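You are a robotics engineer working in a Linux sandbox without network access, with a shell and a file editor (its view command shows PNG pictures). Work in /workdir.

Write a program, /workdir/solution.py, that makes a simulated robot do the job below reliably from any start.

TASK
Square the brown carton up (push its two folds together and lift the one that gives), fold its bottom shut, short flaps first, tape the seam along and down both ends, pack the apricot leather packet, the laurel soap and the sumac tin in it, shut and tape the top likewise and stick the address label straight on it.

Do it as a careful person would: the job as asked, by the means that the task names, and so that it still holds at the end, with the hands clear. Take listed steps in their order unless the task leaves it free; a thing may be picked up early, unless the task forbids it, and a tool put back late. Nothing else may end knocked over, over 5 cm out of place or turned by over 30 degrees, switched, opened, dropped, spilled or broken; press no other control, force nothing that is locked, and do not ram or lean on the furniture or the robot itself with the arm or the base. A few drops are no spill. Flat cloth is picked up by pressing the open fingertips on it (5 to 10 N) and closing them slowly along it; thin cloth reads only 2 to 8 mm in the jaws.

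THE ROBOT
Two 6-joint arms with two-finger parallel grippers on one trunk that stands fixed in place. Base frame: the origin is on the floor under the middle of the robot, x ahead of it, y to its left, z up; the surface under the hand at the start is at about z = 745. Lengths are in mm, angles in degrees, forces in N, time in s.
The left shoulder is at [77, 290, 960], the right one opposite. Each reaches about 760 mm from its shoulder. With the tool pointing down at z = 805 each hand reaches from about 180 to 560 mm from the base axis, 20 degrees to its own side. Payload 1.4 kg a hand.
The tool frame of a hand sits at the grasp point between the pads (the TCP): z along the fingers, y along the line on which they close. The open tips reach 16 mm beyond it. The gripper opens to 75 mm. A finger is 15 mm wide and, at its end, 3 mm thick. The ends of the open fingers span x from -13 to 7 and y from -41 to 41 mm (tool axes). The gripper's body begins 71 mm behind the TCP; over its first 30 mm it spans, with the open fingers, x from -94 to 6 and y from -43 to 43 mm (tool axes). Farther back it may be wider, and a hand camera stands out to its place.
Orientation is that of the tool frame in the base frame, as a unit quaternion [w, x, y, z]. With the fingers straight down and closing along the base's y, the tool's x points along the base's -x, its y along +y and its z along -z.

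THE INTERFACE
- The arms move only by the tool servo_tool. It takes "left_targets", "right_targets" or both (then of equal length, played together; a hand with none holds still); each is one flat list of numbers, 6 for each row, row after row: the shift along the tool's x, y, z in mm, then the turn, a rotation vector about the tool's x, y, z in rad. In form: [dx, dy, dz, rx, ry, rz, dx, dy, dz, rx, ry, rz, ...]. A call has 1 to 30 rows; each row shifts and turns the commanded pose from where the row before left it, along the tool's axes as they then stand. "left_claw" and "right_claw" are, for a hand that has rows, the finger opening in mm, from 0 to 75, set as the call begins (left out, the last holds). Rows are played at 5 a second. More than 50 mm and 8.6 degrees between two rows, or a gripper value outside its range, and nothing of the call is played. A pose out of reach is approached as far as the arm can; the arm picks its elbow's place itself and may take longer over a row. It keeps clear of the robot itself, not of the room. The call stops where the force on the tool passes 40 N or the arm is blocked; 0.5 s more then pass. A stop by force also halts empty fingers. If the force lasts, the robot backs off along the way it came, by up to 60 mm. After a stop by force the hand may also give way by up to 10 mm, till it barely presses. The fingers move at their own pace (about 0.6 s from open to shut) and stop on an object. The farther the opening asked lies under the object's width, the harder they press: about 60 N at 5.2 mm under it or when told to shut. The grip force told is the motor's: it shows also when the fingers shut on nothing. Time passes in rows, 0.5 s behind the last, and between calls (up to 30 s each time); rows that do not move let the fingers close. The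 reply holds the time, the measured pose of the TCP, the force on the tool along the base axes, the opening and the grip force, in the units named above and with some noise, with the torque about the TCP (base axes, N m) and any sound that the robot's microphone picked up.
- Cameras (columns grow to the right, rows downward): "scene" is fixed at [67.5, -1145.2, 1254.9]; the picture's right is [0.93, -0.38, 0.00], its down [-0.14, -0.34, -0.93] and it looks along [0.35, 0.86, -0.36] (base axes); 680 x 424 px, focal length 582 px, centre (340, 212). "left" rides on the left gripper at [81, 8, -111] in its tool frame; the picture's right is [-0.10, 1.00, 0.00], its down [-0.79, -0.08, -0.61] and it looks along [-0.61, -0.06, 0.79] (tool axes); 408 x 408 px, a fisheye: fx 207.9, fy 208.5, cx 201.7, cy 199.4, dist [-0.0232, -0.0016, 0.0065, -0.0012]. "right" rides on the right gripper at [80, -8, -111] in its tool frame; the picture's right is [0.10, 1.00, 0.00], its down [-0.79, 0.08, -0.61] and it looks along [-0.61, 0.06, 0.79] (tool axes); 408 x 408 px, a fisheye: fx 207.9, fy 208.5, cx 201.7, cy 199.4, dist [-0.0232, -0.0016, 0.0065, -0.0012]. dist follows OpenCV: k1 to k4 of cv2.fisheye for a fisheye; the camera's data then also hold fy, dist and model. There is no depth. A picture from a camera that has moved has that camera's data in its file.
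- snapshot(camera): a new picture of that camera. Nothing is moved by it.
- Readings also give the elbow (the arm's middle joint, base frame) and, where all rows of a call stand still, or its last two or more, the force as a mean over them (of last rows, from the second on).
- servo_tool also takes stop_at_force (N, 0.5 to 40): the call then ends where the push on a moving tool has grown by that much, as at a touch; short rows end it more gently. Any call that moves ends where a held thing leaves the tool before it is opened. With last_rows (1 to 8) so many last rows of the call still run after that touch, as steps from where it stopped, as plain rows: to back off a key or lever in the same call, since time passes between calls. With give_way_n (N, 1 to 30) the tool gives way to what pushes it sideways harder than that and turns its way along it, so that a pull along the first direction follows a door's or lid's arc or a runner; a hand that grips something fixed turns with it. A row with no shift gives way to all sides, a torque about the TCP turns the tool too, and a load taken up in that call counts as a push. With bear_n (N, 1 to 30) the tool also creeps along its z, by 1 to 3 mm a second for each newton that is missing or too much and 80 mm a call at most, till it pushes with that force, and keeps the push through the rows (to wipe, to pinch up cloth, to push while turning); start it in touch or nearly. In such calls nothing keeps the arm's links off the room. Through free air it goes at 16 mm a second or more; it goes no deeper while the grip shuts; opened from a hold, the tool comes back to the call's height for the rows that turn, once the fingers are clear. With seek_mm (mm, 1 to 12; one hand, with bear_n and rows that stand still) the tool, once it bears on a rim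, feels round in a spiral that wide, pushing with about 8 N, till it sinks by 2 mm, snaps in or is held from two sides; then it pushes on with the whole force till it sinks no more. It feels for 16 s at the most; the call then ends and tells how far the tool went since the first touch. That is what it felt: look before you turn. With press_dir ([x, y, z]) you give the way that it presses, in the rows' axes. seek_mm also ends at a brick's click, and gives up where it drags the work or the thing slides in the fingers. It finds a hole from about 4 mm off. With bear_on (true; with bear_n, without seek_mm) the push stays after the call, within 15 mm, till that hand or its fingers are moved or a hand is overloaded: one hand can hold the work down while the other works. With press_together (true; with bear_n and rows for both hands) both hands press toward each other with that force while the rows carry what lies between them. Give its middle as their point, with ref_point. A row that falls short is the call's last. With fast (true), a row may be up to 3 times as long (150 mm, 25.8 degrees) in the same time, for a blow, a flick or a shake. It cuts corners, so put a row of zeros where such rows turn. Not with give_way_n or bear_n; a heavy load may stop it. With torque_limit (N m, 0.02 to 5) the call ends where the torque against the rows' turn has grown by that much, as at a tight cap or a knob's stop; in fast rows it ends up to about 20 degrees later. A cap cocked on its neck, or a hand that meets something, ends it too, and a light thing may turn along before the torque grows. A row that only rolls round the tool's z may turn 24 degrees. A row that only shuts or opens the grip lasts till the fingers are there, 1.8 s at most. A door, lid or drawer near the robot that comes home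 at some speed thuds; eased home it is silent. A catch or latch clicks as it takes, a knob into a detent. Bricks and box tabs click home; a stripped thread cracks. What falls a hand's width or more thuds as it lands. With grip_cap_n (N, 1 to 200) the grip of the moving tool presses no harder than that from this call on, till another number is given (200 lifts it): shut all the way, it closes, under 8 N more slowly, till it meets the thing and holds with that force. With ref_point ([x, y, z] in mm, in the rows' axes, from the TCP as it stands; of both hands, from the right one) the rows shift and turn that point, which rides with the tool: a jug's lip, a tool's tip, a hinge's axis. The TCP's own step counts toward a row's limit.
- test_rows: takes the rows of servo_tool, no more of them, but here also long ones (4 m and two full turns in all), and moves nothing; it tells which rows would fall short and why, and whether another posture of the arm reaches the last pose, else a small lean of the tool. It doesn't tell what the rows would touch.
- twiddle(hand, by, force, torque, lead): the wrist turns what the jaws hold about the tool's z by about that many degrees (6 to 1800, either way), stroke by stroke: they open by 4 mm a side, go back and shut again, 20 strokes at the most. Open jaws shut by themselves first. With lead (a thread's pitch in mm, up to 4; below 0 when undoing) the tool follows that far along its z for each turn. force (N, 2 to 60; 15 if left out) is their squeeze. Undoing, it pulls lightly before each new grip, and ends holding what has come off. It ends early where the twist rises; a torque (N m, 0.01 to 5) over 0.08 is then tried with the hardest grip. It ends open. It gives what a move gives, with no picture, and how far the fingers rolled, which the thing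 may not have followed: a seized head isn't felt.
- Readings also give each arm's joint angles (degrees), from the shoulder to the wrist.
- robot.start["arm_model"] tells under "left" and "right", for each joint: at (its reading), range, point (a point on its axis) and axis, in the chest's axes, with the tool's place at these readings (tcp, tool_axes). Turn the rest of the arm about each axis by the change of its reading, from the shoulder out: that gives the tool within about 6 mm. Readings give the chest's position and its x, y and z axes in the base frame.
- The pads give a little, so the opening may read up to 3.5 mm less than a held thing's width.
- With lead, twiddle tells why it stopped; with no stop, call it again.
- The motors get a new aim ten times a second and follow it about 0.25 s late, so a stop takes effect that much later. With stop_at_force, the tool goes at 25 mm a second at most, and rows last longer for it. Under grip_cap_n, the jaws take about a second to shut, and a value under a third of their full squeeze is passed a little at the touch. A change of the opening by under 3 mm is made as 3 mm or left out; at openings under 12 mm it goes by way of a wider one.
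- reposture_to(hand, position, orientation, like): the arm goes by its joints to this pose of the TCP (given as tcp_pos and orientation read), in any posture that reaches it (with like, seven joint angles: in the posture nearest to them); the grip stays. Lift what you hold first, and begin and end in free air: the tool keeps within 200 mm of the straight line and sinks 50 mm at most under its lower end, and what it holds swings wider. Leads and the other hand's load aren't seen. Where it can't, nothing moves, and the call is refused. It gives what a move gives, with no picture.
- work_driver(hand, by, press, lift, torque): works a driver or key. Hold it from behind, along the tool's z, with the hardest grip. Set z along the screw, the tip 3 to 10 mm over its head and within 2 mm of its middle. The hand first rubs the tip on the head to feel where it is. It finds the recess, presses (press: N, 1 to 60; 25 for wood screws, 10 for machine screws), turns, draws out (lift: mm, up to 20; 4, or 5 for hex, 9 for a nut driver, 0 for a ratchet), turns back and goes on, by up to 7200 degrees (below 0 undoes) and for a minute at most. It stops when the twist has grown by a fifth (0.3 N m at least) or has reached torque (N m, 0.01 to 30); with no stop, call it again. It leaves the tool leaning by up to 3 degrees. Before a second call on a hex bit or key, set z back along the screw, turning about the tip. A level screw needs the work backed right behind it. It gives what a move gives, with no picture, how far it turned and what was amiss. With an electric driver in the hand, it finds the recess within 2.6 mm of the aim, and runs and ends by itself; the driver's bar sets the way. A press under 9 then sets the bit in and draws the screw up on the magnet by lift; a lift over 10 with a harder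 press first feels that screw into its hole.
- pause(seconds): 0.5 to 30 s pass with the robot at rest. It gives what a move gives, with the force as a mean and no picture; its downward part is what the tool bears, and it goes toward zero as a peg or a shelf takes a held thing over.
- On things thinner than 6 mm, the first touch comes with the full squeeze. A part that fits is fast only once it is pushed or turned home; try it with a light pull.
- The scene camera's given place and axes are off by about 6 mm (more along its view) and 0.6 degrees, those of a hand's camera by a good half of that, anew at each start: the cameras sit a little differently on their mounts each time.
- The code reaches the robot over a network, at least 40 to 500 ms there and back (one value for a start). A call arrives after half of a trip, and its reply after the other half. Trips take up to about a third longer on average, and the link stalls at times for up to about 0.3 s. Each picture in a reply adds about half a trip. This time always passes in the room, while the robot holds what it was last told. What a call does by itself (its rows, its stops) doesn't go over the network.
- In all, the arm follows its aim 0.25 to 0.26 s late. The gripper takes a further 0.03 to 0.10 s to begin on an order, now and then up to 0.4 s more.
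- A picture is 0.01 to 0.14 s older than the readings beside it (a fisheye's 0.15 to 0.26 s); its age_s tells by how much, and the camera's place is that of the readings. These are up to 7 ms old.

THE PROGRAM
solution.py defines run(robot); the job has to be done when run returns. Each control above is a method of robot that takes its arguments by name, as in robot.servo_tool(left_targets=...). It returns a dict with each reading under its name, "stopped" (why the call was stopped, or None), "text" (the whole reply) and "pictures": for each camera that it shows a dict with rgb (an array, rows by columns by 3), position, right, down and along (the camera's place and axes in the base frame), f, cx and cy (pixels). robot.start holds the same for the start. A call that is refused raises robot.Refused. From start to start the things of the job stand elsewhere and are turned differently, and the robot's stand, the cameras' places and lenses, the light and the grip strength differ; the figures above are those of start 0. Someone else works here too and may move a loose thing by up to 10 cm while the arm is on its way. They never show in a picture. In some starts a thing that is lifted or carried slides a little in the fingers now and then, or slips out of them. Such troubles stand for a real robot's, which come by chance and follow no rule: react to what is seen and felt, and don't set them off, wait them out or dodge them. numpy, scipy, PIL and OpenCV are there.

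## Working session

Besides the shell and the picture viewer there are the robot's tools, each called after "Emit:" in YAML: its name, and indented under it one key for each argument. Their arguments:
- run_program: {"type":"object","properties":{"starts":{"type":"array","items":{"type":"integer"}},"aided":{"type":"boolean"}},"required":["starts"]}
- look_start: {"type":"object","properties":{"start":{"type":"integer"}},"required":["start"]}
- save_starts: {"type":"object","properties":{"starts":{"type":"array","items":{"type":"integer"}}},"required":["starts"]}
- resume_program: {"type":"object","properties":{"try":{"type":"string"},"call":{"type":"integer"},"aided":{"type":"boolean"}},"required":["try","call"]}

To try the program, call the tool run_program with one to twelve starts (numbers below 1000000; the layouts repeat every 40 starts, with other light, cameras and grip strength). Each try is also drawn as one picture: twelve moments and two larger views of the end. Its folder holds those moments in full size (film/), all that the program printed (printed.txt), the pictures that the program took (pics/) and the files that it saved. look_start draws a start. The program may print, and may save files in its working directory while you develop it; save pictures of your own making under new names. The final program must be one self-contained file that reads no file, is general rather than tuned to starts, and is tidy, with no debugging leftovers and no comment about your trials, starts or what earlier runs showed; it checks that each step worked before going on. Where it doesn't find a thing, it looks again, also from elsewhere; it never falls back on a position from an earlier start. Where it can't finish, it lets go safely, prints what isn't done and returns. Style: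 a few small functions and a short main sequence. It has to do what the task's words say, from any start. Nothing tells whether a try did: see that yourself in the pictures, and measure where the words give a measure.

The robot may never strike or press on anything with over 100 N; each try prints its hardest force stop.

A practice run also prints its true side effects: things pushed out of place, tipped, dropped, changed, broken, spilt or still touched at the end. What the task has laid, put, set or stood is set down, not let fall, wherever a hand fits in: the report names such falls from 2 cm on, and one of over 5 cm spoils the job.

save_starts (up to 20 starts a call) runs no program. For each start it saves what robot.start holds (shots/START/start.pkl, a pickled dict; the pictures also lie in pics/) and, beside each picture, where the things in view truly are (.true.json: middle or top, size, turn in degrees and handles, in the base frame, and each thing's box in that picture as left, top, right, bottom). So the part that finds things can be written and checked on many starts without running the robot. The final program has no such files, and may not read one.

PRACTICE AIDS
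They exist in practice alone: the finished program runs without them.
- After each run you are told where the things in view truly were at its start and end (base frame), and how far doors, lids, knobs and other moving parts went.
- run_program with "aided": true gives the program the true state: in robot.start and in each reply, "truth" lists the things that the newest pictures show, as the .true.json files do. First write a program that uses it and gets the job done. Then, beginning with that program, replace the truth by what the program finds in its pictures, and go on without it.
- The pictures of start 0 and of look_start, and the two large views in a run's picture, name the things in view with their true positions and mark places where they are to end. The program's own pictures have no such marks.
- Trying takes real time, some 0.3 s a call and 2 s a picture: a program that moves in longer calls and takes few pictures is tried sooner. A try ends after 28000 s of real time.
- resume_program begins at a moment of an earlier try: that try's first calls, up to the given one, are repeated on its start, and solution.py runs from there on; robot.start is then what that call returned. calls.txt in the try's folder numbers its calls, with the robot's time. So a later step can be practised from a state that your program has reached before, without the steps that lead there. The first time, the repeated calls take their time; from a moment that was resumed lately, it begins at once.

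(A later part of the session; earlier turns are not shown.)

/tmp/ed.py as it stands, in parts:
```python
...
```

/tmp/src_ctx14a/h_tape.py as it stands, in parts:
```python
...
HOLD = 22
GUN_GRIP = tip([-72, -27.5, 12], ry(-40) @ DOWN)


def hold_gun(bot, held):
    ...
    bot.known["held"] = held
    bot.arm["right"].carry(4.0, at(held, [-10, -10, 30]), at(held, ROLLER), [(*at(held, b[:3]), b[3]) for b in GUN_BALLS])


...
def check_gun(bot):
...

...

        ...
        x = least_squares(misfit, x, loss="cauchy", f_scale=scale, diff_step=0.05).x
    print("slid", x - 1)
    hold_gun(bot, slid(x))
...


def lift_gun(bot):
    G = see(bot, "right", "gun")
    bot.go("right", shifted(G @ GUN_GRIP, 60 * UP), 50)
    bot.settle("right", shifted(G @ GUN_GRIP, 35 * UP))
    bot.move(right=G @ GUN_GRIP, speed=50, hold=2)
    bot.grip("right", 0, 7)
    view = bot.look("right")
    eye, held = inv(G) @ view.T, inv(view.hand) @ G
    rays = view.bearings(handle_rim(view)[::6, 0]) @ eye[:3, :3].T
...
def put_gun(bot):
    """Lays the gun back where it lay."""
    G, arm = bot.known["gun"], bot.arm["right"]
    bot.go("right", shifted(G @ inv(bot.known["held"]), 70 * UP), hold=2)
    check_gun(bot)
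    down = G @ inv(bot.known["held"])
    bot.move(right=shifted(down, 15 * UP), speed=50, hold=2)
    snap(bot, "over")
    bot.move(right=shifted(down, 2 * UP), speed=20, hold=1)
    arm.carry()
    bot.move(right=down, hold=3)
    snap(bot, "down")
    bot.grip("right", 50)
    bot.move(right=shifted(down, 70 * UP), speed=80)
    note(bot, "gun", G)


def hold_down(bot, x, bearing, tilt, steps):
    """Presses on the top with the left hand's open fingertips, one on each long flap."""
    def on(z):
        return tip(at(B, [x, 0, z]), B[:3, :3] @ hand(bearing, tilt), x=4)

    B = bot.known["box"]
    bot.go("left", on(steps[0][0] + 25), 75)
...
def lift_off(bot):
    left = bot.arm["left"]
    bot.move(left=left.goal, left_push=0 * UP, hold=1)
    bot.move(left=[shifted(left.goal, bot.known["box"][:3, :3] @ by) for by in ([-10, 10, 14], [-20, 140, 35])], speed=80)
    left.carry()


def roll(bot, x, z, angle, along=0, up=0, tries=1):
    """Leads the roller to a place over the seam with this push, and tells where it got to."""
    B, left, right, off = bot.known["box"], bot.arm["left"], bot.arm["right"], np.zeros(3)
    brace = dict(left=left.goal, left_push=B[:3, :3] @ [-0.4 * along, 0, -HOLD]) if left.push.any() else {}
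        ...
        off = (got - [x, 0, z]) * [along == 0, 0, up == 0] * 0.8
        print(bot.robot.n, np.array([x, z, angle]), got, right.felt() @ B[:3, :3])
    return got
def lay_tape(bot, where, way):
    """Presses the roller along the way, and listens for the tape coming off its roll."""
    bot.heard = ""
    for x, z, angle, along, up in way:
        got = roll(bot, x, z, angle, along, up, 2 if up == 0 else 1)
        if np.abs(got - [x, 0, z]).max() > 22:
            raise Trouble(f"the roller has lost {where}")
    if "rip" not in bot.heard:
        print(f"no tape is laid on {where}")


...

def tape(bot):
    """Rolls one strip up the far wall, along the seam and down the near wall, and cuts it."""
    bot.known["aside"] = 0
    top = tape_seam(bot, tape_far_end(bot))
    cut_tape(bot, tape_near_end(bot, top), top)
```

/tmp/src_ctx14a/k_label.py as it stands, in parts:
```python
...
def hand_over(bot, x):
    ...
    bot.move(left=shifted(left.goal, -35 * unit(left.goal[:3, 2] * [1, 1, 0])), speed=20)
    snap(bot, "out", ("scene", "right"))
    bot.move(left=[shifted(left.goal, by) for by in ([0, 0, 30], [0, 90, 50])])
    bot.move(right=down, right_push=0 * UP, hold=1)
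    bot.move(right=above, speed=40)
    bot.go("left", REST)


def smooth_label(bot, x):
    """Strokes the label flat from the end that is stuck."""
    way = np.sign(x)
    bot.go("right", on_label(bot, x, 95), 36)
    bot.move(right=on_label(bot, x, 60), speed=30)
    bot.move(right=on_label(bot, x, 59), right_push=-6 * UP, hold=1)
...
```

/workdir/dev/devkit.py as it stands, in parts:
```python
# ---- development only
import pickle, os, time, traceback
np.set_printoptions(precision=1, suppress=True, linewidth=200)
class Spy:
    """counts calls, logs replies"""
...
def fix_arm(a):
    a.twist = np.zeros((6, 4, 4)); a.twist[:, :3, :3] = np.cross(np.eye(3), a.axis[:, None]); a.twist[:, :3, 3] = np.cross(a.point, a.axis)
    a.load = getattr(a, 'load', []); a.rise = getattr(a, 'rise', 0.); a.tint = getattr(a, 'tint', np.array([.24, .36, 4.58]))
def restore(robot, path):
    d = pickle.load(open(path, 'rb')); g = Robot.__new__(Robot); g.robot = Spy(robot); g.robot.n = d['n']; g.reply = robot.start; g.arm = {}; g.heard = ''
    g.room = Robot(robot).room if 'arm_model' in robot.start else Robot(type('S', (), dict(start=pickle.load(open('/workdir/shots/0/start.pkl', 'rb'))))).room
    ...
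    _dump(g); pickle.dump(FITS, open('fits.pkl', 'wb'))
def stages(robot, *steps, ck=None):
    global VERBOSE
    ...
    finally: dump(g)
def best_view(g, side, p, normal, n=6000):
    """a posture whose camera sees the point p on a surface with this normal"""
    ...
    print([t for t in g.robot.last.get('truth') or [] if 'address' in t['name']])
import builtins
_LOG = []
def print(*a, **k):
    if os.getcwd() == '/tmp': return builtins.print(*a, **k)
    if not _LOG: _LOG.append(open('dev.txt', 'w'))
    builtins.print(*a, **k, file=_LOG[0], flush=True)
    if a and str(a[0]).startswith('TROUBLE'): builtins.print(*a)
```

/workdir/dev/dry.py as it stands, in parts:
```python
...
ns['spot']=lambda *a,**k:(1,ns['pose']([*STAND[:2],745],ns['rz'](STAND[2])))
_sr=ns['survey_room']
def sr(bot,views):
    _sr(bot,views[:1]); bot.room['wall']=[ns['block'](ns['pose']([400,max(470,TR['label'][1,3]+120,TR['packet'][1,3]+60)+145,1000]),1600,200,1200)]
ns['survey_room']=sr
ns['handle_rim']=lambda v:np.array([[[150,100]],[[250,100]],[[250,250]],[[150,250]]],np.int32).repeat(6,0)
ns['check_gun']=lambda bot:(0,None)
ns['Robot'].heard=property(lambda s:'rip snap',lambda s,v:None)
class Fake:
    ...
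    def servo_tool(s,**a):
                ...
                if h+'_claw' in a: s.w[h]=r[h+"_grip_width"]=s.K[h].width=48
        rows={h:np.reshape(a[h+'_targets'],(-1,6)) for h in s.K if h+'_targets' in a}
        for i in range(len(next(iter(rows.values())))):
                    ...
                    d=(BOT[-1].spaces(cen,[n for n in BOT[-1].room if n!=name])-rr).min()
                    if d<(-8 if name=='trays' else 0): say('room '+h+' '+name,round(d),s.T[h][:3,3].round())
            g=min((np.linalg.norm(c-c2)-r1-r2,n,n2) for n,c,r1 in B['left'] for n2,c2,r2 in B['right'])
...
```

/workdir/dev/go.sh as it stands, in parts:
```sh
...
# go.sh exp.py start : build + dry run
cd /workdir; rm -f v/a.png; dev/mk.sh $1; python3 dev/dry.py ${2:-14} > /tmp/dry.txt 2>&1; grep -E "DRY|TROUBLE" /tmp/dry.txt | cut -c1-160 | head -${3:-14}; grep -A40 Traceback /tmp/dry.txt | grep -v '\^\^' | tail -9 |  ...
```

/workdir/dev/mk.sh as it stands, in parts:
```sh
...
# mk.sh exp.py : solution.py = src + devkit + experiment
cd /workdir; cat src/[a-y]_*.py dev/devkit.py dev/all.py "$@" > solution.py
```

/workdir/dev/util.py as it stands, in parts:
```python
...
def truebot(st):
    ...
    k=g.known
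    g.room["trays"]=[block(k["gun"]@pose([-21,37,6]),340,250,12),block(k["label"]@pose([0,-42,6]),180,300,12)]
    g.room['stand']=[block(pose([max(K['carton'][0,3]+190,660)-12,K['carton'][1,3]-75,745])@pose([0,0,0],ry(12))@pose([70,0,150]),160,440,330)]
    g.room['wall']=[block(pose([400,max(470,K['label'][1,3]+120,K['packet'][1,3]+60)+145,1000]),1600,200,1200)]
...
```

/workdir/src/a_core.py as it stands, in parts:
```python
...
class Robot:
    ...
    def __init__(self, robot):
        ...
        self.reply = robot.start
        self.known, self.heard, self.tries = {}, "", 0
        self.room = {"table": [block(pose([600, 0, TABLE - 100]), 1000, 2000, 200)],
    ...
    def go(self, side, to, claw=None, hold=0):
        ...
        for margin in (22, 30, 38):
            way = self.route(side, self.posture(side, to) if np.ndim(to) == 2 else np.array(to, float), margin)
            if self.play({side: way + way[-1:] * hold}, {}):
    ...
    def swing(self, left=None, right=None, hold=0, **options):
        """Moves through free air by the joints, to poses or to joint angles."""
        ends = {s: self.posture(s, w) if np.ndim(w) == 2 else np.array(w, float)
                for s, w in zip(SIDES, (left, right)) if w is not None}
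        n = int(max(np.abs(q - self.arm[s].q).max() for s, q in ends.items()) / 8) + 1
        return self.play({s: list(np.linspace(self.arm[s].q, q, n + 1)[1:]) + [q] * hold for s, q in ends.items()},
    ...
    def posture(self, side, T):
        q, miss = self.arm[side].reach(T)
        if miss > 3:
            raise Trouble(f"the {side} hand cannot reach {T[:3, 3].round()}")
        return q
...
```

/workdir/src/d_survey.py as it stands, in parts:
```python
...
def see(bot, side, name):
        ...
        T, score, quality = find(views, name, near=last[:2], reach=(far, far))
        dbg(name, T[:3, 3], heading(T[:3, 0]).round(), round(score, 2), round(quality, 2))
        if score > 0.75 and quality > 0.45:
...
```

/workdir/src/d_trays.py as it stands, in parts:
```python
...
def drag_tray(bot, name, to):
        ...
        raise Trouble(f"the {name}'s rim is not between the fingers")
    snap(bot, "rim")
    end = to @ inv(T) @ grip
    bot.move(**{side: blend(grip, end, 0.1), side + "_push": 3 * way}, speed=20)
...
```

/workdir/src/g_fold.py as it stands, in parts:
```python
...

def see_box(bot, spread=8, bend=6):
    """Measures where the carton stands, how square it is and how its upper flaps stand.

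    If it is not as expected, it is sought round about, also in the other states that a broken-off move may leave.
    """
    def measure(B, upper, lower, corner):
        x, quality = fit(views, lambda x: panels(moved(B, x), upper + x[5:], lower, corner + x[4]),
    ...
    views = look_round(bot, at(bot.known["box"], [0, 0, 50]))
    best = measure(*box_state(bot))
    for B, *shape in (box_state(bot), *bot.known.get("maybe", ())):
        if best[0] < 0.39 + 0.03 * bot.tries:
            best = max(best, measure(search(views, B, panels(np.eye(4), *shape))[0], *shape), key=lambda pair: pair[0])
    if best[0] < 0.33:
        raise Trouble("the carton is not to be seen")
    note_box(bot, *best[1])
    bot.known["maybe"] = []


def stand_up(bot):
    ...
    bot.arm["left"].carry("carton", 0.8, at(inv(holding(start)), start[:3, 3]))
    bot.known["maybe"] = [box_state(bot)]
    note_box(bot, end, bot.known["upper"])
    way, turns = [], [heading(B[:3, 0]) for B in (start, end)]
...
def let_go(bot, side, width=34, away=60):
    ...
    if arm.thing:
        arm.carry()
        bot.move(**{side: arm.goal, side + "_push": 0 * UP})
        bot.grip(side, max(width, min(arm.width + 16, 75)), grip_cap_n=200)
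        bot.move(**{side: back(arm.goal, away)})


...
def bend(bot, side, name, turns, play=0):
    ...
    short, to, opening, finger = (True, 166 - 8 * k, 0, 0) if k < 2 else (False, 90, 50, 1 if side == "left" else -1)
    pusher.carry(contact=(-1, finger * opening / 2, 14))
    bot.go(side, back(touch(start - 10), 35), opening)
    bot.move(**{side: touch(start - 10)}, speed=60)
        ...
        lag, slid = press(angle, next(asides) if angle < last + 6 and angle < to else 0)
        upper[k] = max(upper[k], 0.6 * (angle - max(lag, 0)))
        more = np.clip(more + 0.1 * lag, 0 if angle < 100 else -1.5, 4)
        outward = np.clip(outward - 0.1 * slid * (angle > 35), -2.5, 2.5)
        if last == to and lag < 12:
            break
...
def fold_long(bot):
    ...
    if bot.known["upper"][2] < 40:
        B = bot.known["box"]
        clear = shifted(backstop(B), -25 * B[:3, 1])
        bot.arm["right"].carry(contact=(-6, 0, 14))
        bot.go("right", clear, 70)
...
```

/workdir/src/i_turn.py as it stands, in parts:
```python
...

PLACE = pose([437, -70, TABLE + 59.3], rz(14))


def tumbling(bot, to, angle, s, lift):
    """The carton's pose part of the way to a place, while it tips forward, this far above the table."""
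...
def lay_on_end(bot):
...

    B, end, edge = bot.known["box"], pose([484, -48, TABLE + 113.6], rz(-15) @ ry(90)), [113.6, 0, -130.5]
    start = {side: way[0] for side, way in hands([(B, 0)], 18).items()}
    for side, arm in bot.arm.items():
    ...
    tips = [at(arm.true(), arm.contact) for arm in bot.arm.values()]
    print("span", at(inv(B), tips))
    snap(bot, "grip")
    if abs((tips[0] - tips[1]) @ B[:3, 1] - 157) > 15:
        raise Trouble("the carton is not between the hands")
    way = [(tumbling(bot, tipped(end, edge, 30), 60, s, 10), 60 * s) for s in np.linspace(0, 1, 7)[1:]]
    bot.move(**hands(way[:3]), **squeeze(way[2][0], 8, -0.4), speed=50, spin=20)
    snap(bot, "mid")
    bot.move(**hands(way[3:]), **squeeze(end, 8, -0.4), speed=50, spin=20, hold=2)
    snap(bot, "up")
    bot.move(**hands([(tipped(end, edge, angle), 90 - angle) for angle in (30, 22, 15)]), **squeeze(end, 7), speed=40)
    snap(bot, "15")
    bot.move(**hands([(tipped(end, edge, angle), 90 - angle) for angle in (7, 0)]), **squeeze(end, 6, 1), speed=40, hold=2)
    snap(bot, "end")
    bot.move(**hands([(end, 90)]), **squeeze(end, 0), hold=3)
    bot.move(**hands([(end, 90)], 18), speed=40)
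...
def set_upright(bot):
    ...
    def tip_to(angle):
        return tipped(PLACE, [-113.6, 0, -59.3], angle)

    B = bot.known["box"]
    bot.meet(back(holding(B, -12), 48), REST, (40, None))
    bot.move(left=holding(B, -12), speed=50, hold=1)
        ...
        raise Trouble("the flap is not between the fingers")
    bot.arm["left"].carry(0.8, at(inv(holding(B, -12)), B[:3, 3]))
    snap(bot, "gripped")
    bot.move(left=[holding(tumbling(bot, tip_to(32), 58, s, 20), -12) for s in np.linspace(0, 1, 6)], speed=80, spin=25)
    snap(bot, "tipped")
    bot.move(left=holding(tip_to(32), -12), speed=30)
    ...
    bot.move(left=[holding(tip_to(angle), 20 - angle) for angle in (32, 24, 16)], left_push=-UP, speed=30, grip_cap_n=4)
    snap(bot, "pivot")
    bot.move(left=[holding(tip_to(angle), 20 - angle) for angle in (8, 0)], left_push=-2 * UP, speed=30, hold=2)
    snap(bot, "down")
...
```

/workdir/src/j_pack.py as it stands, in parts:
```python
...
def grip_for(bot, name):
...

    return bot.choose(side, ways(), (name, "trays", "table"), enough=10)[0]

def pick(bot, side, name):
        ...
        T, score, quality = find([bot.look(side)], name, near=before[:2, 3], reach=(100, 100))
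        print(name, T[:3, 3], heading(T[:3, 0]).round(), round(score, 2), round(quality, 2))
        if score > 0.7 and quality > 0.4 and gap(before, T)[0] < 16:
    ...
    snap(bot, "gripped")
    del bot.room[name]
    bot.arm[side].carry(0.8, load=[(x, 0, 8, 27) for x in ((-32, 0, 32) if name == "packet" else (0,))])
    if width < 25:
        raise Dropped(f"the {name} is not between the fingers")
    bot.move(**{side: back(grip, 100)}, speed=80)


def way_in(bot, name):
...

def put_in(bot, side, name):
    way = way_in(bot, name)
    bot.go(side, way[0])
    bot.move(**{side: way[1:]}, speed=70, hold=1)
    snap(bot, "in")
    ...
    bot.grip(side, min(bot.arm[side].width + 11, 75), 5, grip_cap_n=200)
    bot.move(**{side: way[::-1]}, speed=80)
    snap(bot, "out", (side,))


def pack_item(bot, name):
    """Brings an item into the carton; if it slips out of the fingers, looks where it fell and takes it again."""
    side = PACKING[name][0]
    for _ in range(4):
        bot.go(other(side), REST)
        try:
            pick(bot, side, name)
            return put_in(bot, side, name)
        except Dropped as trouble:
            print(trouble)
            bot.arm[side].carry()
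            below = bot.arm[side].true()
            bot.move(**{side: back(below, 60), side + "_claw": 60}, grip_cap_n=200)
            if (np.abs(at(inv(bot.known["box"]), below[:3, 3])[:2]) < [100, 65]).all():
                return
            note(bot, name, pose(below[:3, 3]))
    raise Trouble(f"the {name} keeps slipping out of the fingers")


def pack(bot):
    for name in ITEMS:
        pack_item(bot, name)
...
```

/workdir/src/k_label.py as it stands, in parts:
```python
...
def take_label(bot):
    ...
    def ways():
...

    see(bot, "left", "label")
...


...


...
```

View /workdir/v/a.png

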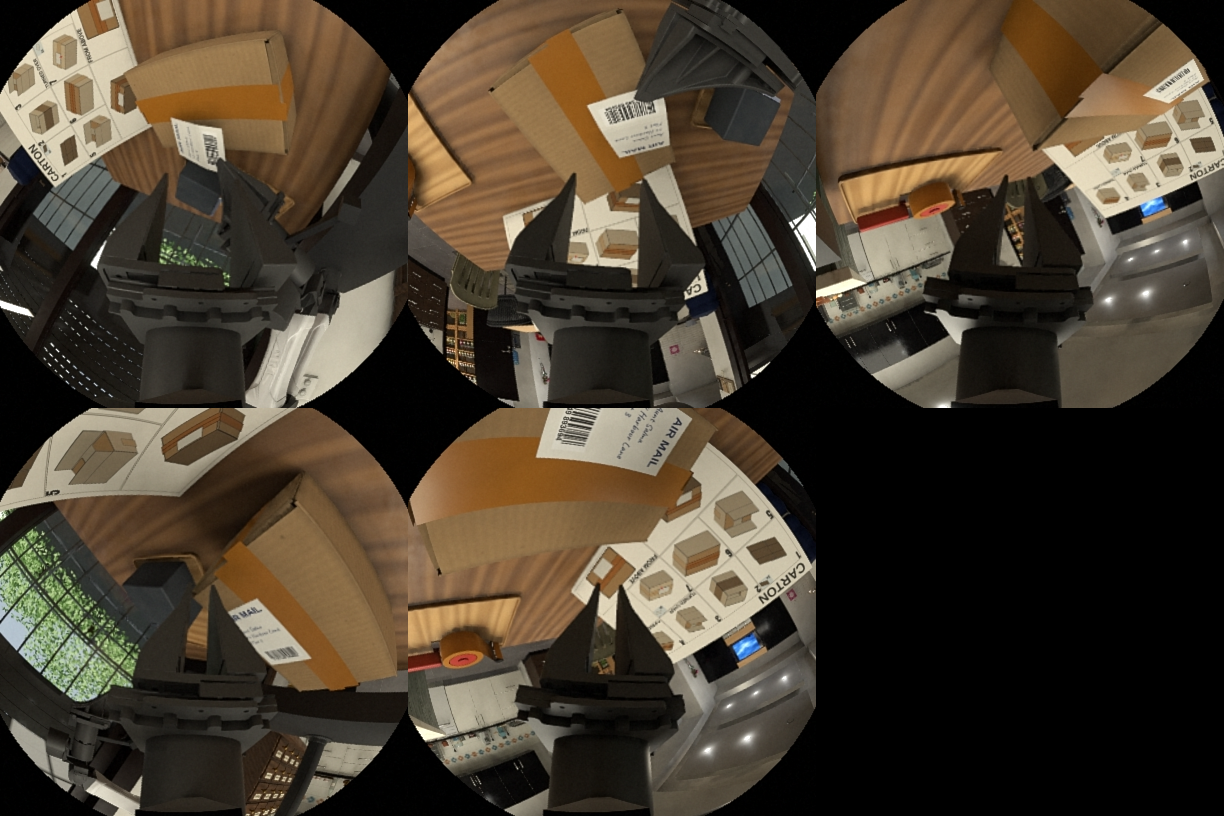

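```bash
cd /workdir; python3 - <<'E'
import sys; sys.path.insert(0,'/tmp')
from ed import sub
sub('src/a_core.py',('''self.known, self.heard, self.tries = {}, "", 0''','''self.known, self.heard, self.tries = {"maybe": []}, "", 0'''))
sub('src/g_fold.py',
('''def see_box(bot, spread=8, bend=6):
    """Measures where the carton stands, how square it is and how its upper flaps stand.

    If it is not as expected, it is sought round about, also in the other states that a broken-off move may leave.
    """
''','''def doubt(bot):
    """Remembers the carton's present state as one that it may still be in after the next move."""
    B, upper, lower, corner = box_state(bot)
    bot.known["maybe"].append((B, upper.copy(), lower, corner))


def see_box(bot, spread=8, bend=6):
    """Measures where the carton stands, how square it is and how its upper flaps stand; returns the pictures.

    Of the states that it may be in, the one that fits best is taken. If none fits well, it is sought round about.
    """
'''),
('''    best = measure(*box_state(bot))
    for B, *shape in (box_state(bot), *bot.known.get("maybe", ())):
        if best[0] < 0.39 + 0.03 * bot.tries:
            best = max(best, measure(search(views, B, panels(np.eye(4), *shape))[0], *shape), key=lambda pair: pair[0])
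    if best[0] < 0.33:
        raise Trouble("the carton is not to be seen")
    note_box(bot, *best[1])
    bot.known["maybe"] = []
''','''    states = [box_state(bot), *bot.known["maybe"]]
    found = [measure(*state) for state in states]
    if max(quality for quality, _ in found) < 0.39 + 0.03 * bot.tries:
        found += [measure(search(views, B, panels(np.eye(4), *shape))[0], *shape) for B, *shape in states]
    qualities = [quality + 0.01 * (k == 0) for k, (quality, _) in enumerate(found)]
    dbg("box", np.round(qualities, 3).tolist())
    if max(qualities) < 0.34:
        raise Trouble("the carton is not to be seen")
    note_box(bot, *found[np.argmax(qualities)][1])
    bot.known["maybe"] = []
    return views
'''),
('''    bot.known["maybe"] = [box_state(bot)]
''','''    doubt(bot)
'''),
('''    pusher.carry(contact=(-1, finger * opening / 2, 14))
''','''    doubt(bot)
    pusher.carry(contact=(-1, finger * opening / 2, 14))
'''),
('''        upper[k] = max(upper[k], 0.6 * (angle - max(lag, 0)))
''','''        upper[k] = max(upper[k], 0.6 * angle * (abs(lag) < 12)) if angle > 20 else upper[k]
'''),
('''        if last == to and lag < 12:''','''        if last == to and abs(lag) < 12:'''),
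)

sub('src/h_tape.py',
('''bot.arm["right"].carry(4.0, at(held, [-10, -10, 30]), at(held, ROLLER), [(*at(held, b[:3]), b[3]) for b in GUN_BALLS])''',
'''balls = [(*at(held, ball[:3]), ball[3]) for ball in GUN_BALLS]
    bot.arm["right"].carry("gun", 4.0, at(held, [-10, -10, 30]), at(held, ROLLER), balls)'''),
('''    print("slid", x - 1)''','''    dbg("slid", x - 1)'''),
('''GUN_GRIP = tip([-72, -27.5, 12], ry(-40) @ DOWN)
''','''GUN_GRIP = tip([-72, -27.5, 12], ry(-40) @ DOWN)
TOP_GRIPS = [tip([-78, -27.5, 12], ry(-10) @ rz(about) @ DOWN) for about in (180, 0)]
'''),
('''def lift_gun(bot):
    G = see(bot, "right", "gun")
    bot.go("right", shifted(G @ GUN_GRIP, 60 * UP), 50)
    bot.settle("right", shifted(G @ GUN_GRIP, 35 * UP))
    bot.move(right=G @ GUN_GRIP, speed=50, hold=2)
    bot.grip("right", 0, 7)
    view = bot.look("right")
''','''def grip_gun(bot, grip):
    bot.go("right", shifted(grip, 60 * UP), 50)
    bot.settle("right", shifted(grip, 35 * UP))
    bot.move(right=grip, speed=50, hold=2)
    if not 17 < bot.grip("right", 0, 7) < 27:
        raise Trouble("the tape gun's handle is not between the fingers")


def lay_gun(bot, G):
    """Lowers the gun to this place and lets go of it."""
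    down = G @ inv(bot.known["held"])
    bot.move(right=shifted(down, 15 * UP), speed=50, hold=2)
    bot.move(right=shifted(down, 2 * UP), speed=20, hold=1)
    bot.arm["right"].carry()
    note(bot, "gun", G)
    bot.move(right=down, hold=3)
    bot.grip("right", 50)
    bot.move(right=shifted(down, 70 * UP), speed=80)


def gun_ease(bot, G, grip=GUN_GRIP):
    return bot.ease("right", [shifted(G @ grip, z * UP) for z in (70, 0)], ("gun", "gun tray", "table", "left"))


def gun_places(bot, G):
    """Places on the tray where the gun has room and can be taken up for work; the least turned come first."""
    tray, (length, width) = bot.known["gun tray"], TRAYS["gun tray"][3]
    balls = np.array(GUN_BALLS)
    places = []
    for angle, x, y in itertools.product(range(-45, 91, 15), range(-110, 111, 10), range(-70, 71, 10)):
        T = pose(at(tray, [x, y, 0]), rz(angle))
        inside = ([length / 2, width / 2] - np.abs(at(inv(tray) @ T, balls[:5, :3])[:, :2]) - balls[:5, 3:]).min()
        if inside > 8 and T[1, 3] > bot.known["edge"] + 20:
            free = (bot.spaces(at(T, balls[:, :3]), ("gun", "gun tray", "table", "trunk")) - balls[:, 3]).min()
            places.append((min(inside, free, 16) - 0.02 * gap(G, T)[1], T))
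    places.sort(key=lambda pair: -pair[0])
    return (T for room, T in places if room > 0 and gun_ease(bot, T) > 5)


def shift_gun(bot, places):
    """Takes the lying gun from above, and lays it down at the first of the places that the hand gets it to."""
    def ways():
        for to, grip in itertools.product(itertools.islice(places, 30), TOP_GRIPS):
            swing = [shifted(blend(G, to, s), 55 * UP) @ grip for s in np.linspace(0, 1, 7)]
            yield [swing[0], G @ grip, *swing, to @ grip]

    G = bot.known["gun"]
    _, grip, *swing, end = bot.choose("right", ways(), ("gun", "gun tray", "table"), enough=8)
    grip_gun(bot, grip)
    hold_gun(bot, inv(grip) @ G)
    bot.known["rack"] = end @ inv(grip) @ G
    del bot.room["gun"]
    bot.move(right=swing, speed=60, spin=25)
    snap(bot, "turned")
    lay_gun(bot, bot.known["rack"])
    see(bot, "right", "gun")


def lift_gun(bot):
    G = see(bot, "right", "gun")
    if "gun home" not in bot.known:
        bot.known["gun home"] = bot.known["rack"] = G
    if gun_ease(bot, G) < 0:
        shift_gun(bot, gun_places(bot, G))
        G = bot.known["gun"]
    grip_gun(bot, G @ GUN_GRIP)
    view = bot.look("right")
'''),
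('''    lift_gun(bot)
    for _ in range(3):
        if check_gun(bot)[0] < 2:
            return
        put_gun(bot)
        lift_gun(bot)
''','''    for n in range(5):
        try:
            lift_gun(bot)
            if check_gun(bot)[0] < 2 + n:
                return
            put_gun(bot)
        except Dropped as trouble:
            print(trouble)
            note(bot, "gun", pose(at(bot.arm["right"].true(), bot.known["held"][:3, 3]), bot.known["gun"][:3, :3]))
    raise Trouble("the tape gun keeps slipping in the fingers")
'''),
('''    """Lays the gun back where it lay."""
    G, arm = bot.known["gun"], bot.arm["right"]
    bot.go("right", shifted(G @ inv(bot.known["held"]), 70 * UP), hold=2)
    check_gun(bot)
    down = G @ inv(bot.known["held"])
    bot.move(right=shifted(down, 15 * UP), speed=50, hold=2)
    snap(bot, "over")
    bot.move(right=shifted(down, 2 * UP), speed=20, hold=1)
    arm.carry()
    bot.move(right=down, hold=3)
    snap(bot, "down")
    bot.grip("right", 50)
    bot.move(right=shifted(down, 70 * UP), speed=80)
    note(bot, "gun", G)
''','''    """Lays the gun back on its tray."""
    if bot.arm["right"].thing == "gun":
        bot.go("right", shifted(bot.known["rack"] @ inv(bot.known["held"]), 70 * UP), hold=2)
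        with contextlib.suppress(Trouble):
            check_gun(bot)
        lay_gun(bot, bot.known["rack"])


def return_gun(bot):
    """Sees to it that the gun lies as it was found."""
    for _ in range(3):
        far, askew = gap(see(bot, "right", "gun"), bot.known["gun home"])
        if far < 20 and askew < 12:
            return
        shift_gun(bot, [bot.known["gun home"]])
    raise Trouble("the tape gun does not get back to its place")
'''),
('''    B = bot.known["box"]
    bot.go("left", on(steps[0][0] + 25), 75)
''','''    B = bot.known["box"]
    bot.go("left", on(steps[0][0] + 25), 75)
'''),
('''        print(bot.robot.n, np.array''','''        dbg(bot.robot.n, np.array'''),
('''    """Presses the roller along the way, and listens for the tape coming off its roll."""
    bot.heard = ""
    for x, z, angle, along, up in way:
        got = roll(bot, x, z, angle, along, up, 2 if up == 0 else 1)
        if np.abs(got - [x, 0, z]).max() > 22:
            raise Trouble(f"the roller has lost {where}")
    if "rip" not in bot.heard:
        print(f"no tape is laid on {where}")
''','''    """Presses the roller along the way, and again harder unless the tape is heard to come off its roll."""
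    bot.heard = ""
    for harder in (1, 1.4):
        for x, z, angle, along, up in way:
            got = roll(bot, x, z, angle, harder * along, harder * up, 2 if up == 0 else 1)
            if np.abs(got - [x, 0, z]).max() > 22:
                raise Trouble(f"the roller has lost {where}")
        if "rip" in bot.heard:
            return
    raise Trouble(f"no tape is laid on {where}")
'''),
('''def tape(bot):
    """Rolls one strip up the far wall, along the seam and down the near wall, and cuts it."""
    bot.known["aside"] = 0
    top = tape_seam(bot, tape_far_end(bot))
    cut_tape(bot, tape_near_end(bot, top), top)
''','''def tape(bot):
    """Rolls one strip up the far wall, along the seam and down the near wall, cuts it, and looks at it."""
    if not bot.known.get("rolled"):
        centre_box(bot)
        take_gun(bot)
        doubt(bot)
        bot.known["aside"] = 0
        top = tape_seam(bot, tape_far_end(bot))
        cut_tape(bot, tape_near_end(bot, top), top)
        bot.known["rolled"] = True
    put_gun(bot)
    views = see_box(bot)
    bot.known["rolled"] = False
    seam = [plan_view([view], bot.known["box"] @ pose([0, 0, 59]), range(-100, 101, 5), (-6, 0, 6)) for view in views]
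    covered = colours(np.array(seam))["orange"].max((0, 2))
    dbg("seam", covered.round(1), bot.known["upper"])
    if covered.mean() < 0.9 or bot.known["upper"][2:].min() < 80:
        raise Trouble("the tape does not hold the seam")
'''),
)

sub('src/i_turn.py',
('''PLACE = pose([437, -70, TABLE + 59.3], rz(14))


''',''),
('''    B, end, edge = bot.known["box"], pose([484, -48, TABLE + 113.6], rz(-15) @ ry(90)), [113.6, 0, -130.5]
''','''    if bot.known["lower"][0] > 45:
        return
    B, end, edge = bot.known["box"], pose([484, -48, TABLE + 113.6], rz(-15) @ ry(90)), [113.6, 0, -130.5]
'''),
('''    print("span", at(inv(B), tips))
    snap(bot, "grip")
''','''    dbg("span", at(inv(B), tips))
'''),
('''    bot.move(**hands(way[:3]), **squeeze(way[2][0], 8, -0.4), speed=50, spin=20)
    snap(bot, "mid")
''','''    doubt(bot)
    note_box(bot, end @ pose([0, 0, -18], ry(180)), [0] * 4, [90] * 4, 180 - bot.known["corner"])
    bot.move(**hands(way[:3]), **squeeze(way[2][0], 8, -0.4), speed=50, spin=20)
'''),
('''    snap(bot, "15")
''',''),
('''    snap(bot, "end")
''',''),
('''        arm.carry()
    note_box(bot, end @ pose([0, 0, -18], ry(180)), [0] * 4, [90] * 4, 180 - bot.known["corner"])
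    snap(bot, "free")
''','''        arm.carry()
    see_box(bot)
    if bot.known["lower"][0] < 45:
        raise Trouble("the carton has not turned")
'''),
('''        return tipped(PLACE, [-113.6, 0, -59.3], angle)

    B = bot.known["box"]
''','''        return tipped(place, [-113.6, 0, -59.3], angle)

    B, place = bot.known["box"], PLACES["top"]
    if B[2, 2] > 0.5:
        return
'''),
('''    bot.arm["left"].carry(0.8, at(inv(holding(B, -12)), B[:3, 3]))
    snap(bot, "gripped")
    bot.move(left=[holding(tumbling(bot, tip_to(32), 58, s, 20), -12) for s in np.linspace(0, 1, 6)], speed=80, spin=25)
''','''    bot.arm["left"].carry("carton", 0.8, at(inv(holding(B, -12)), B[:3, 3]))
    way = [holding(tumbling(bot, tip_to(32), 58, s, 20), -12) for s in np.linspace(0, 1, 6)]
    doubt(bot)
    note_box(bot, place, bot.known["upper"])
    bot.move(left=way, speed=80, spin=25)
'''),
('''    snap(bot, "pivot")
''',''),
('''    snap(bot, "down")
    bot.move(left=holding(PLACE, 20), left_push=0 * UP, grip_cap_n=200, left_claw=34, hold=3)
    bot.move(left=back(holding(PLACE, 20), 60))
    note_box(bot, PLACE, bot.known["upper"])


def turn_over(bot):
    lay_on_end(bot)
    print(see_box(bot), bot.known["box"][:3, 3])
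    set_upright(bot)
    print(see_box(bot), bot.known["box"][:3, 3], heading(bot.known["box"][:3, 0]))
''','''    bot.move(left=holding(place, 20), left_push=0 * UP, grip_cap_n=200, left_claw=34, hold=3)
    bot.move(left=back(holding(place, 20), 60))
    see_box(bot)
    if bot.known["box"][2, 2] < 0.5:
        raise Trouble("the carton does not stand upright")
'''),
)

sub('src/j_pack.py',
('''(name, "trays", "table")''','''(name, *TRAYS, "table")'''),
('''        print(name, T[:3, 3]''','''        dbg(name, T[:3, 3]'''),
('''    del bot.room[name]
    bot.arm[side].carry(0.8, load=[(x, 0, 8, 27) for x in ((-32, 0, 32) if name == "packet" else (0,))])
    if width < 25:
        raise Dropped(f"the {name} is not between the fingers")
''','''    if width < 25:
        raise Dropped(f"the {name} is not between the fingers")
    del bot.room[name]
    bot.arm[side].carry(name, 0.8, load=[(x, 0, 8, 27) for x in ((-32, 0, 32) if name == "packet" else (0,))])
'''),
('''def put_in(bot, side, name):
    way = way_in(bot, name)
    bot.go(side, way[0])
''','''def put_in(bot, side, name, way):
    bot.go(side, way[0])
'''),
('''    bot.move(**{side: way[::-1]}, speed=80)
    snap(bot, "out", (side,))


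def pack_item(bot, name):
    """Brings an item into the carton; if it slips out of the fingers, looks where it fell and takes it again."""
    side = PACKING[name][0]
    for _ in range(4):
        bot.go(other(side), REST)
        try:
            pick(bot, side, name)
            return put_in(bot, side, name)
        except Dropped as trouble:
            print(trouble)
            bot.arm[side].carry()
            below = bot.arm[side].true()
            bot.move(**{side: back(below, 60), side + "_claw": 60}, grip_cap_n=200)
            if (np.abs(at(inv(bot.known["box"]), below[:3, 3])[:2]) < [100, 65]).all():
                return
            note(bot, name, pose(below[:3, 3]))
    raise Trouble(f"the {name} keeps slipping out of the fingers")


def pack(bot):
    for name in ITEMS:
        pack_item(bot, name)
    print(see_box(bot), bot.known["box"][:3, 3], heading(bot.known["box"][:3, 0]))
''','''    bot.move(**{side: way[::-1]}, speed=80, hold=2)


def lies_inside(bot, side, name):
    """Looks into the carton from where the hand is."""
    B, (z, patches, yaws, _) = bot.known["box"], THINGS[name]
    score, T = spot([bot.look(side)], TABLE + z + 2, patches, yaws, near=B[:2, 3], reach=(130, 110))
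    dbg(name, "inside", round(score, 2), at(inv(B), T[:3, 3]))
    return score > 0.35 and (np.abs(at(inv(B), T[:3, 3])[:2]) < [100, 65]).all()


def pack_item(bot, name):
    """Brings an item into the carton; if it slips out of the fingers, looks where it fell and takes it again."""
    side = PACKING[name][0]
    bot.go(other(side), REST)
    way = way_in(bot, name)
    for _ in range(4):
        if name not in bot.room:
            bot.go(side, way[0], 60, hold=2)
            if lies_inside(bot, side, name):
                return
            note(bot, name, bot.known[name])
        try:
            pick(bot, side, name)
            put_in(bot, side, name, way)
        except Dropped as trouble:
            print(trouble)
            bot.arm[side].carry()
            bot.known[name] = pose(bot.arm[side].true()[:3, 3])
            bot.move(**{side: shifted(bot.arm[side].goal, 40 * UP)}, grip_cap_n=200)
    raise Trouble(f"the {name} keeps slipping out of the fingers")


def pack(bot):
    for name in ITEMS:
        pack_item(bot, name)
    see_box(bot)
'''),
)

sub('src/k_label.py',
('''    """Pinches the corner of the label's free end and peels it off; returns the label's pose in the hand."""''',
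 '''    """Pinches the corner of the label's free end and peels it off."""'''),
('''    see(bot, "left", "label")
''','''    bot.go("right", REST)
    see(bot, "left", "label")
'''),
('''    print("grip", (inv(L)''','''    dbg("grip", (inv(L)'''),
('''    held = inv(tip(at(grip, [-1, 0, 16]), axes(grip[:3, 2] * [1, 1, 0], grip[:3, 0]))) @ L
    bot.arm["left"].carry(load=[(*at(held, [x, y, 0]), 18) for x in (-17, 17) for y in (-35, 0, 35)])
    snap(bot, "peeled", ("left",))
    return held


def lay_label(bot, held):
''','''    held = bot.known["held"] = inv(tip(at(grip, [-1, 0, 16]), axes(grip[:3, 2] * [1, 1, 0], grip[:3, 0]))) @ L
    bot.arm["left"].carry("label", load=[(*at(held, [x, y, 0]), 18) for x in (-17, 17) for y in (-35, 0, 35)])
    snap(bot, "peeled", ("left",))


def whiteness(views, T):
    """How much of a label at T looks white in the best of the views."""
    plans = [plan_view([view], T, range(-24, 25, 4), range(-40, 41, 4)) for view in views]
    return colours(np.array(plans))["white"].mean((1, 2)).max()


def lay_label(bot):
'''),
('''    left = bot.arm["left"]
    load = left.load
    left.carry()
    way = bot.choose("left", map(hands, (16, 22, 30, 10)), enough=5, least=-5)
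    dip = np.degrees(np.arcsin(-way[0][2, 2]))
    left.carry(load=load)
    bot.go("left", way[0])
    left.carry()
''','''    left, held = bot.arm["left"], bot.known["held"]
    load, left.load = left.load, []
    way = bot.choose("left", map(hands, (16, 22, 30, 10)), enough=5, least=-5)
    dip = np.degrees(np.arcsin(-way[0][2, 2]))
    left.load = load
    bot.go("left", way[0])
    left.load = []
'''),
('''    print("dip", dip, quality, sure)
    held[:] = inv(left.true()) @ seen
    held[1, 3] = 0
''','''    dbg("dip", dip, quality, sure, "white", whiteness(views, seen))
    if whiteness(views, seen) < 0.3:
        left.carry()
        raise Trouble("the label is not in the hand")
    off = inv(left.true() @ held) @ seen
    held = held @ pose([off[0, 3], 0, 0], rz(heading(off[:3, 0])))
'''),
('''    snap(bot, "touch", ("right",))
''',''),
('''    snap(bot, "press", ("scene", "right"))
    bot.grip("left", 10)
    snap(bot, "open", ("right",))
''','''    bot.grip("left", 10)
    left.carry()
'''),
('''    snap(bot, "done", ("scene", "right"))


def stick_label(bot):
    free_end = -30 * np.sign(lay_label(bot, take_label(bot))[0])
    hand_over(bot, free_end)
    smooth_label(bot, free_end)
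''','''

def see_label(bot):
    """Where the label sticks, in the carton's frame, or None."""
    views, B = see_box(bot), bot.known["box"]
    L = locate(views, B @ pose([0, 39, 59], rz(90)), SHEET, (8, 8, 5, 1))[0]
    dbg("label", at(inv(B), L[:3, 3]), heading((inv(B) @ L)[:3, 0]), whiteness(views, L))
    return inv(B) @ L if whiteness(views, L) > 0.45 else None


def stick_label(bot):
    if bot.arm["left"].thing == "label" or not bot.tries or see_label(bot) is None:
        if bot.arm["left"].thing != "label":
            take_label(bot)
        bot.known["free end"] = -30 * np.sign(lay_label(bot)[0])
        hand_over(bot, bot.known["free end"])
    smooth_label(bot, bot.known["free end"])
    L = see_label(bot)
    if L is None:
        raise Trouble("the label is not on the carton")
    if abs(wrap(heading(L[:3, 1]), 180)) > 8:
        print("Not done: the label does not sit straight")
'''),
)
E
cat > src/m_main.py <<'E'


# ---------------------------------------------------------------- the job

STEPS = {
    "looking over the table": (survey, make_room),
    "squaring the carton up": (hook_flap, lift_wall, push_folds, stand_up),
    "folding its bottom shut": (fold_short, fold_long),
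    "taping its bottom": (tape,),
    "turning it over": (lay_on_end, set_upright),
    "packing it": (pack,),
    "folding its top shut": (fold_short, fold_long),
    "taping its top": (tape,),
    "sticking the label on": (stick_label,),
}
TIDYING = {"putting the tape gun back": (return_gun,), "putting the trays back": (return_trays,)}


def free_hand(bot, side):
    """Stops pushing, puts down what the hand holds (but for the label) and draws the hand back."""
    arm = bot.arm[side]
    bot.move(**{side: arm.true(), side + "_push": 0 * UP}, stop_at_force=40)
    if arm.thing == "gun":
        bot.move(right=shifted(arm.goal, 15 * unit(arm.goal[:3, 3] - bot.known["box"][:3, 3])), stop_at_force=40)
        bot.move(right=shifted(arm.goal, np.clip(TABLE + 260 - at(arm.goal, arm.contact)[2], 0, 140) * UP), speed=60)
        return put_gun(bot)
    if arm.thing != "label":
        if arm.weight:
            bot.move(**{side: shifted(arm.goal, (TABLE + 20 - arm.goal[2, 3]) * UP)}, speed=25, stop_at_force=8)
        if arm.thing or 1.5 < arm.width < 30:
            bot.grip(side, min(arm.width + 20, 75), grip_cap_n=200)
        arm.carry()
    ways = ([shifted(back(arm.goal, out), up * UP)] for out, up in ((70, 0), (50, 50), (0, 70), (30, 0)))
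    bot.move(**{side: bot.choose(side, ways, least=-30)}, speed=50, stop_at_force=25)


def retreat(bot):
    for action in (free_hand, lambda bot, side: bot.go(side, REST)):
        for side in SIDES[::-1]:
            with contextlib.suppress(Trouble, bot.robot.Refused):
                action(bot, side)


def persist(bot, action):
    """Does one action, which checks its own result; after a failure, looks at the carton anew and tries again."""
    for bot.tries in range(4):
        try:
            if bot.tries and "corner" in bot.known:
                see_box(bot, bend=10) if "box" in bot.known else see_tube(bot)
            action(bot)
            return True
        except (Trouble, bot.robot.Refused) as trouble:
            print(f"{action.__name__}: {trouble}")
            dbg([f.name for f in traceback.extract_tb(trouble.__traceback__)][1:])
            snap(bot, "trouble")
            retreat(bot)
    return False


def run(robot):
    bot, missing = Robot(robot), []
    for name, actions in STEPS.items():
        if missing or not all(persist(bot, action) for action in actions):
            missing.append(name)
    missing += [name for name, actions in TIDYING.items() if not all(persist(bot, action) for action in actions)]
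    retreat(bot)
    print("Not done: " + "; ".join(missing) if missing else "Done.")
E
```

```text
(no output)
```

```bash
cd /workdir; python3 - <<'E'
import sys,re; sys.path.insert(0,'/tmp')
from ed import sub
sub('src/a_core.py',
('''self.route(side, self.posture(side, to) if np.ndim(to) == 2 else np.array(to, float), margin)''','''self.route(side, self.posture(side, to), margin)'''),
('''        ends = {s: self.posture(s, w) if np.ndim(w) == 2 else np.array(w, float)
                for s, w in zip(SIDES, (left, right)) if w is not None}
''','''        ends = {s: self.posture(s, w) for s, w in zip(SIDES, (left, right)) if w is not None}
'''),
('''        q, miss = self.arm[side].reach(T)
        if miss > 3:
            raise Trouble(f"the {side} hand cannot reach {T[:3, 3].round()}")''',
'''        q, miss = self.arm[side].reach(T) if np.ndim(T) == 2 else (np.array(T, float), 0)
        if miss > 3:
            raise Trouble(f"the {side} hand cannot reach {T[:3, 3].round()}")'''),
)
sub('src/g_fold.py',
('''        upper[k] = max(upper[k], 0.6 * angle * (abs(lag) < 12)) if angle > 20 else upper[k]
''','''        if angle > 20 and abs(lag) < 12:
            upper[k] = max(upper[k], 0.6 * angle)
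'''))
sub('src/h_tape.py',
('''    """Sees to it that the gun lies as it was found."""
    for _ in range(3):
''','''    """Sees to it that the gun lies as it was found."""
    if "gun home" not in bot.known:
        return
    put_gun(bot)
    for _ in range(3):
'''))
sub('src/j_pack.py',
('''    for _ in range(4):
        if name not in bot.room:''','''    for _ in range(5):
        if name not in bot.room:'''),
('''pose(bot.arm[side].true()[:3, 3])''','''pose([*bot.arm[side].true()[:2, 3], TABLE])'''))
sub('src/d_trays.py',
('''    snap(bot, "rim")
''','''    bot.arm[side].carry(name)
    snap(bot, "rim")
'''))
t=open('dev/devkit.py').read()
t=re.sub(r'(?<![\w.])print\(', 'dbg(', t)
i=t.index('import builtins')
t=t[:i]+'''import builtins
_LOG = []
def dbg(*a, **k):
    if os.getcwd() == '/tmp': return builtins.print(*a, **k)
    if not _LOG: _LOG.append(open('dev.txt', 'w'))
    builtins.print(*a, **k, file=_LOG[0], flush=True)
def print(*a, **k):
    dbg('TROUBLE', *a, **k)
    if os.getcwd() != '/tmp': builtins.print(BOTS[-1].robot.n, *a)
BOTS = []
'''
a=t.index('def stages('); b=t.index('def best_view')
t=t[:a]+'''def stages(robot, *steps, ck=None, first=0):
    global VERBOSE
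    g = restore(robot, f'/workdir/runs/{ck}.pkl')[0] if ck else Robot(Spy(robot)); BOTS.append(g)
    try:
        for k, step in enumerate(steps, first):
            VERBOSE = step is not survey
            if not persist(g, step): print('GAVE UP', step.__name__); break
            checkpoint(g, f'{k}_{step.__name__}'); tell(g); carton_truth(g)
    finally: dump(g)
'''+t[b:]
t=t.replace("g.arm = {}; g.heard = ''","g.arm = {}; g.heard = ''; g.tries = 0")
t=t.replace("    a.load = getattr(a, 'load', []);","    a.thing = getattr(a, 'thing', None); a.load = getattr(a, 'load', []);")
open('dev/devkit.py','w').write(t)
open('dev/all.py','w').write('''ALL = [a for acts in (*STEPS.values(), *TIDYING.values()) for a in acts] + [inspect]
''')
sub('dev/util.py',
('''    g.room["trays"]=[block(k["gun"]@pose([-21,37,6]),340,250,12),block(k["label"]@pose([0,-42,6]),180,300,12)]
''','''    for n,(_,th,mid,_) in TRAYS.items(): note(g,n,k[th[0]]@pose(mid))
    k['edge']={1:-505,9:-475,11:-475,35:-425,21:-370,37:-370}.get(st%40,-625)
'''),
('''import pickle
np.set''','''import pickle
dbg=print
np.set'''))
sub('dev/dry.py',
('''_sr=ns['survey_room']
def sr(bot,views):
    _sr(bot,views[:1]); bot.room['wall']''','''def sr(bot,views):
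    for n,(_,th,mid,_) in ns['TRAYS'].items(): ns['note'](bot,n,bot.known[th[0]]@ns['pose'](mid))
    bot.known['edge']={1:-505,9:-475,11:-475,35:-425,21:-370,37:-370}.get(ST,-625)
    bot.room["stand"] = [ns['block'](ns['spot']()[1] @ ns['pose']([0, 0, 0], ns['ry'](12)) @ ns['pose']([70, 0, 150]), 160, 440, 330)]
    bot.room['wall']'''),
('''ns['check_gun']=''','''ns['search']=lambda views,T,parts:(T,.6)
ns['lies_inside']=lambda *a:True
ns['whiteness']=lambda *a:1
ns['plan_view']=lambda views,T,xs,ys:np.ones((len(xs),len(ys),3))
ns['check_gun']='''),
('''        rows={h:np.reshape''','''        if a.get('right_claw')==0 and any(fr.name=='grip_gun' for fr in traceback.extract_stack()): s.w['right']=r["right_grip_width"]=s.K['right'].width=22
        rows={h:np.reshape'''),
("if name=='trays'","if 'tray' in name"),
)
E
cat dev/e39.py; time dev/go.sh dev/e39.py 14 30
```

```text
def run(robot): stages(robot, *ALL)
DRY: hook_flap 58 arms cmd 4
DRY: grip_gun 258 room right gun -13 [ 354. -512.  769.]
DRY: lay_gun 319 room right gun -13 [ 351. -512.  766.]
DRY: grip_gun 586 room right gun -13 [ 354. -512.  769.]
DRY: lay_gun 647 room right gun -13 [ 351. -512.  766.]
TROUBLE stick_label: the left hand cannot reach [470. 130. 919.]
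DRY: smooth_label 725 arms fing-body 11 [ 368.    3. 1038.] [411. -45. 942.]
DRY: smooth_label 725 arms body-j4 6 [ 368.    3. 1038.] [399. -40. 918.]
DRY: smooth_label 726 arms body-j4 2 [ 368.    3. 1038.] [399. -40. 911.]
DRY: smooth_label 726 arms cmd -23
DRY: smooth_label 727 arms body-j4 -4 [ 368.    3. 1038.] [399. -40. 881.]
DRY: smooth_label 727 arms cmd -13
DRY: smooth_label 728 arms body-j4 3 [ 368.    3. 1038.] [408. -40. 883.]
DRY: smooth_label 728 arms body-fore 10 [ 368.    3. 1038.] [420. -36. 883.]
DRY: smooth_label 728 arms cmd -33
DRY: smooth_label 729 arms body-fore 10 [ 368.    3. 1038.] [436. -30. 888.]
DRY: smooth_label 729 arms body-j4 5 [ 368.    3. 1038.] [416. -35. 887.]
DRY: smooth_label 729 arms cmd -33
DRY: smooth_label 730 arms body-j4 -7 [ 368.    3. 1038.] [390. -44. 883.]
DRY: smooth_label 730 arms body-fore 9 [ 368.    3. 1038.] [417. -37. 883.]
DRY: smooth_label 731 arms body-j4 -12 [ 368.    3. 1038.] [383. -43. 892.]
DRY: smooth_label 732 arms body-j4 -3 [ 368.    3. 1038.] [383. -43. 916.]
DRY: smooth_label 732 arms body-j5 -1 [ 368.    3. 1038.] [382. -43. 940.]
built
real	0m40.936s
user	0m39.114s
sys	0m2.407s
```

```bash
cd /workdir; python3 - <<'E'
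import sys,re; sys.path.insert(0,'/tmp')
from ed import sub
sub('src/k_label.py',
('''    snap(bot, "out", ("scene", "right"))
    bot.move(left=[shifted(left.goal, by) for by in ([0, 0, 30], [0, 90, 50])])
    bot.move(right=down, right_push=0 * UP, hold=1)
    bot.move(right=above, speed=40)
    bot.go("left", REST)
''','''    snap(bot, "out", ("scene", "right"))
    bot.move(right=down, right_push=0 * UP, hold=1)
    bot.move(right=above, speed=40)
    bot.move(left=bot.choose("left", ([shifted(left.goal, [x, 0, 25])] for x in (0, -15, -30)), enough=3, least=-50))
'''),
('''    way = np.sign(x)
''','''    way = np.sign(x)
    bot.go("left", REST)
'''))
E
cat > dev/s42.py <<'E'
from util import *
g=truebot(14); C=pose([465,-20,745],rz(-82))
L,R=g.arm['left'],g.arm['right']
for u,v,b in ((60,5,-25),(50,5,-25),(60,20,-25),(45,15,-25),(60,5,-35),(45,15,-35)):
  for C in (pose([465,-20,745],rz(-82)),pose([440,20,745],rz(-95)),pose([480,60,745],rz(-75))):
    p=at(C,[u,v,9]); T=tip(p, facing(C, b, max(25, tilt_for("left", p))))
    L.width=50;R.width=28
    ql=L.reach(T)[0]; qr=R.reach(at_edge(C,48,-143,-2))[0]
    cl=L.hull(L.aim_for(np.r_[ql,-20*UP,np.zeros(6)])); cr=R.hull(R.aim_for(np.r_[qr,-2*UP,np.zeros(6)]))
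    D=np.linalg.norm(cl[0][0][:,None]-cr[0][0],axis=-1)-cl[1][:,None]-cr[1]
    print((u,v,b),round(D.min()),np.unravel_index(D.argmin(),D.shape),end=' | ')
  print()
E
cd dev; python3 s42.py | sed 's/np.int64//g'; grep -n "flat\|roomy" /tmp/dry.txt | head
```

```text
(60, 5, -25) 82 ((37), (18)) | (60, 5, -25) 72 ((16), (18)) | (60, 5, -25) 85 ((37), (18)) | 
(50, 5, -25) 90 ((37), (18)) | (50, 5, -25) 78 ((16), (18)) | (50, 5, -25) 93 ((16), (18)) | 
(60, 20, -25) 89 ((37), (18)) | (60, 20, -25) 81 ((16), (18)) | (60, 20, -25) 92 ((37), (18)) | 
(45, 15, -25) 99 ((37), (18)) | (45, 15, -25) 87 ((16), (18)) | (45, 15, -25) 101 ((37), (18)) | 
(60, 5, -35) 91 ((6), (18)) | (60, 5, -35) 73 ((16), (18)) | (60, 5, -35) 88 ((16), (18)) | 
(45, 15, -35) 107 ((6), (18)) | (45, 15, -35) 89 ((16), (18)) | (45, 15, -35) 104 ((16), (18)) | 
6:flat [496. -24.] -90.0 1.2 0.6
7:roomy [498.6 -21.7] -92.0 20 now 16
```

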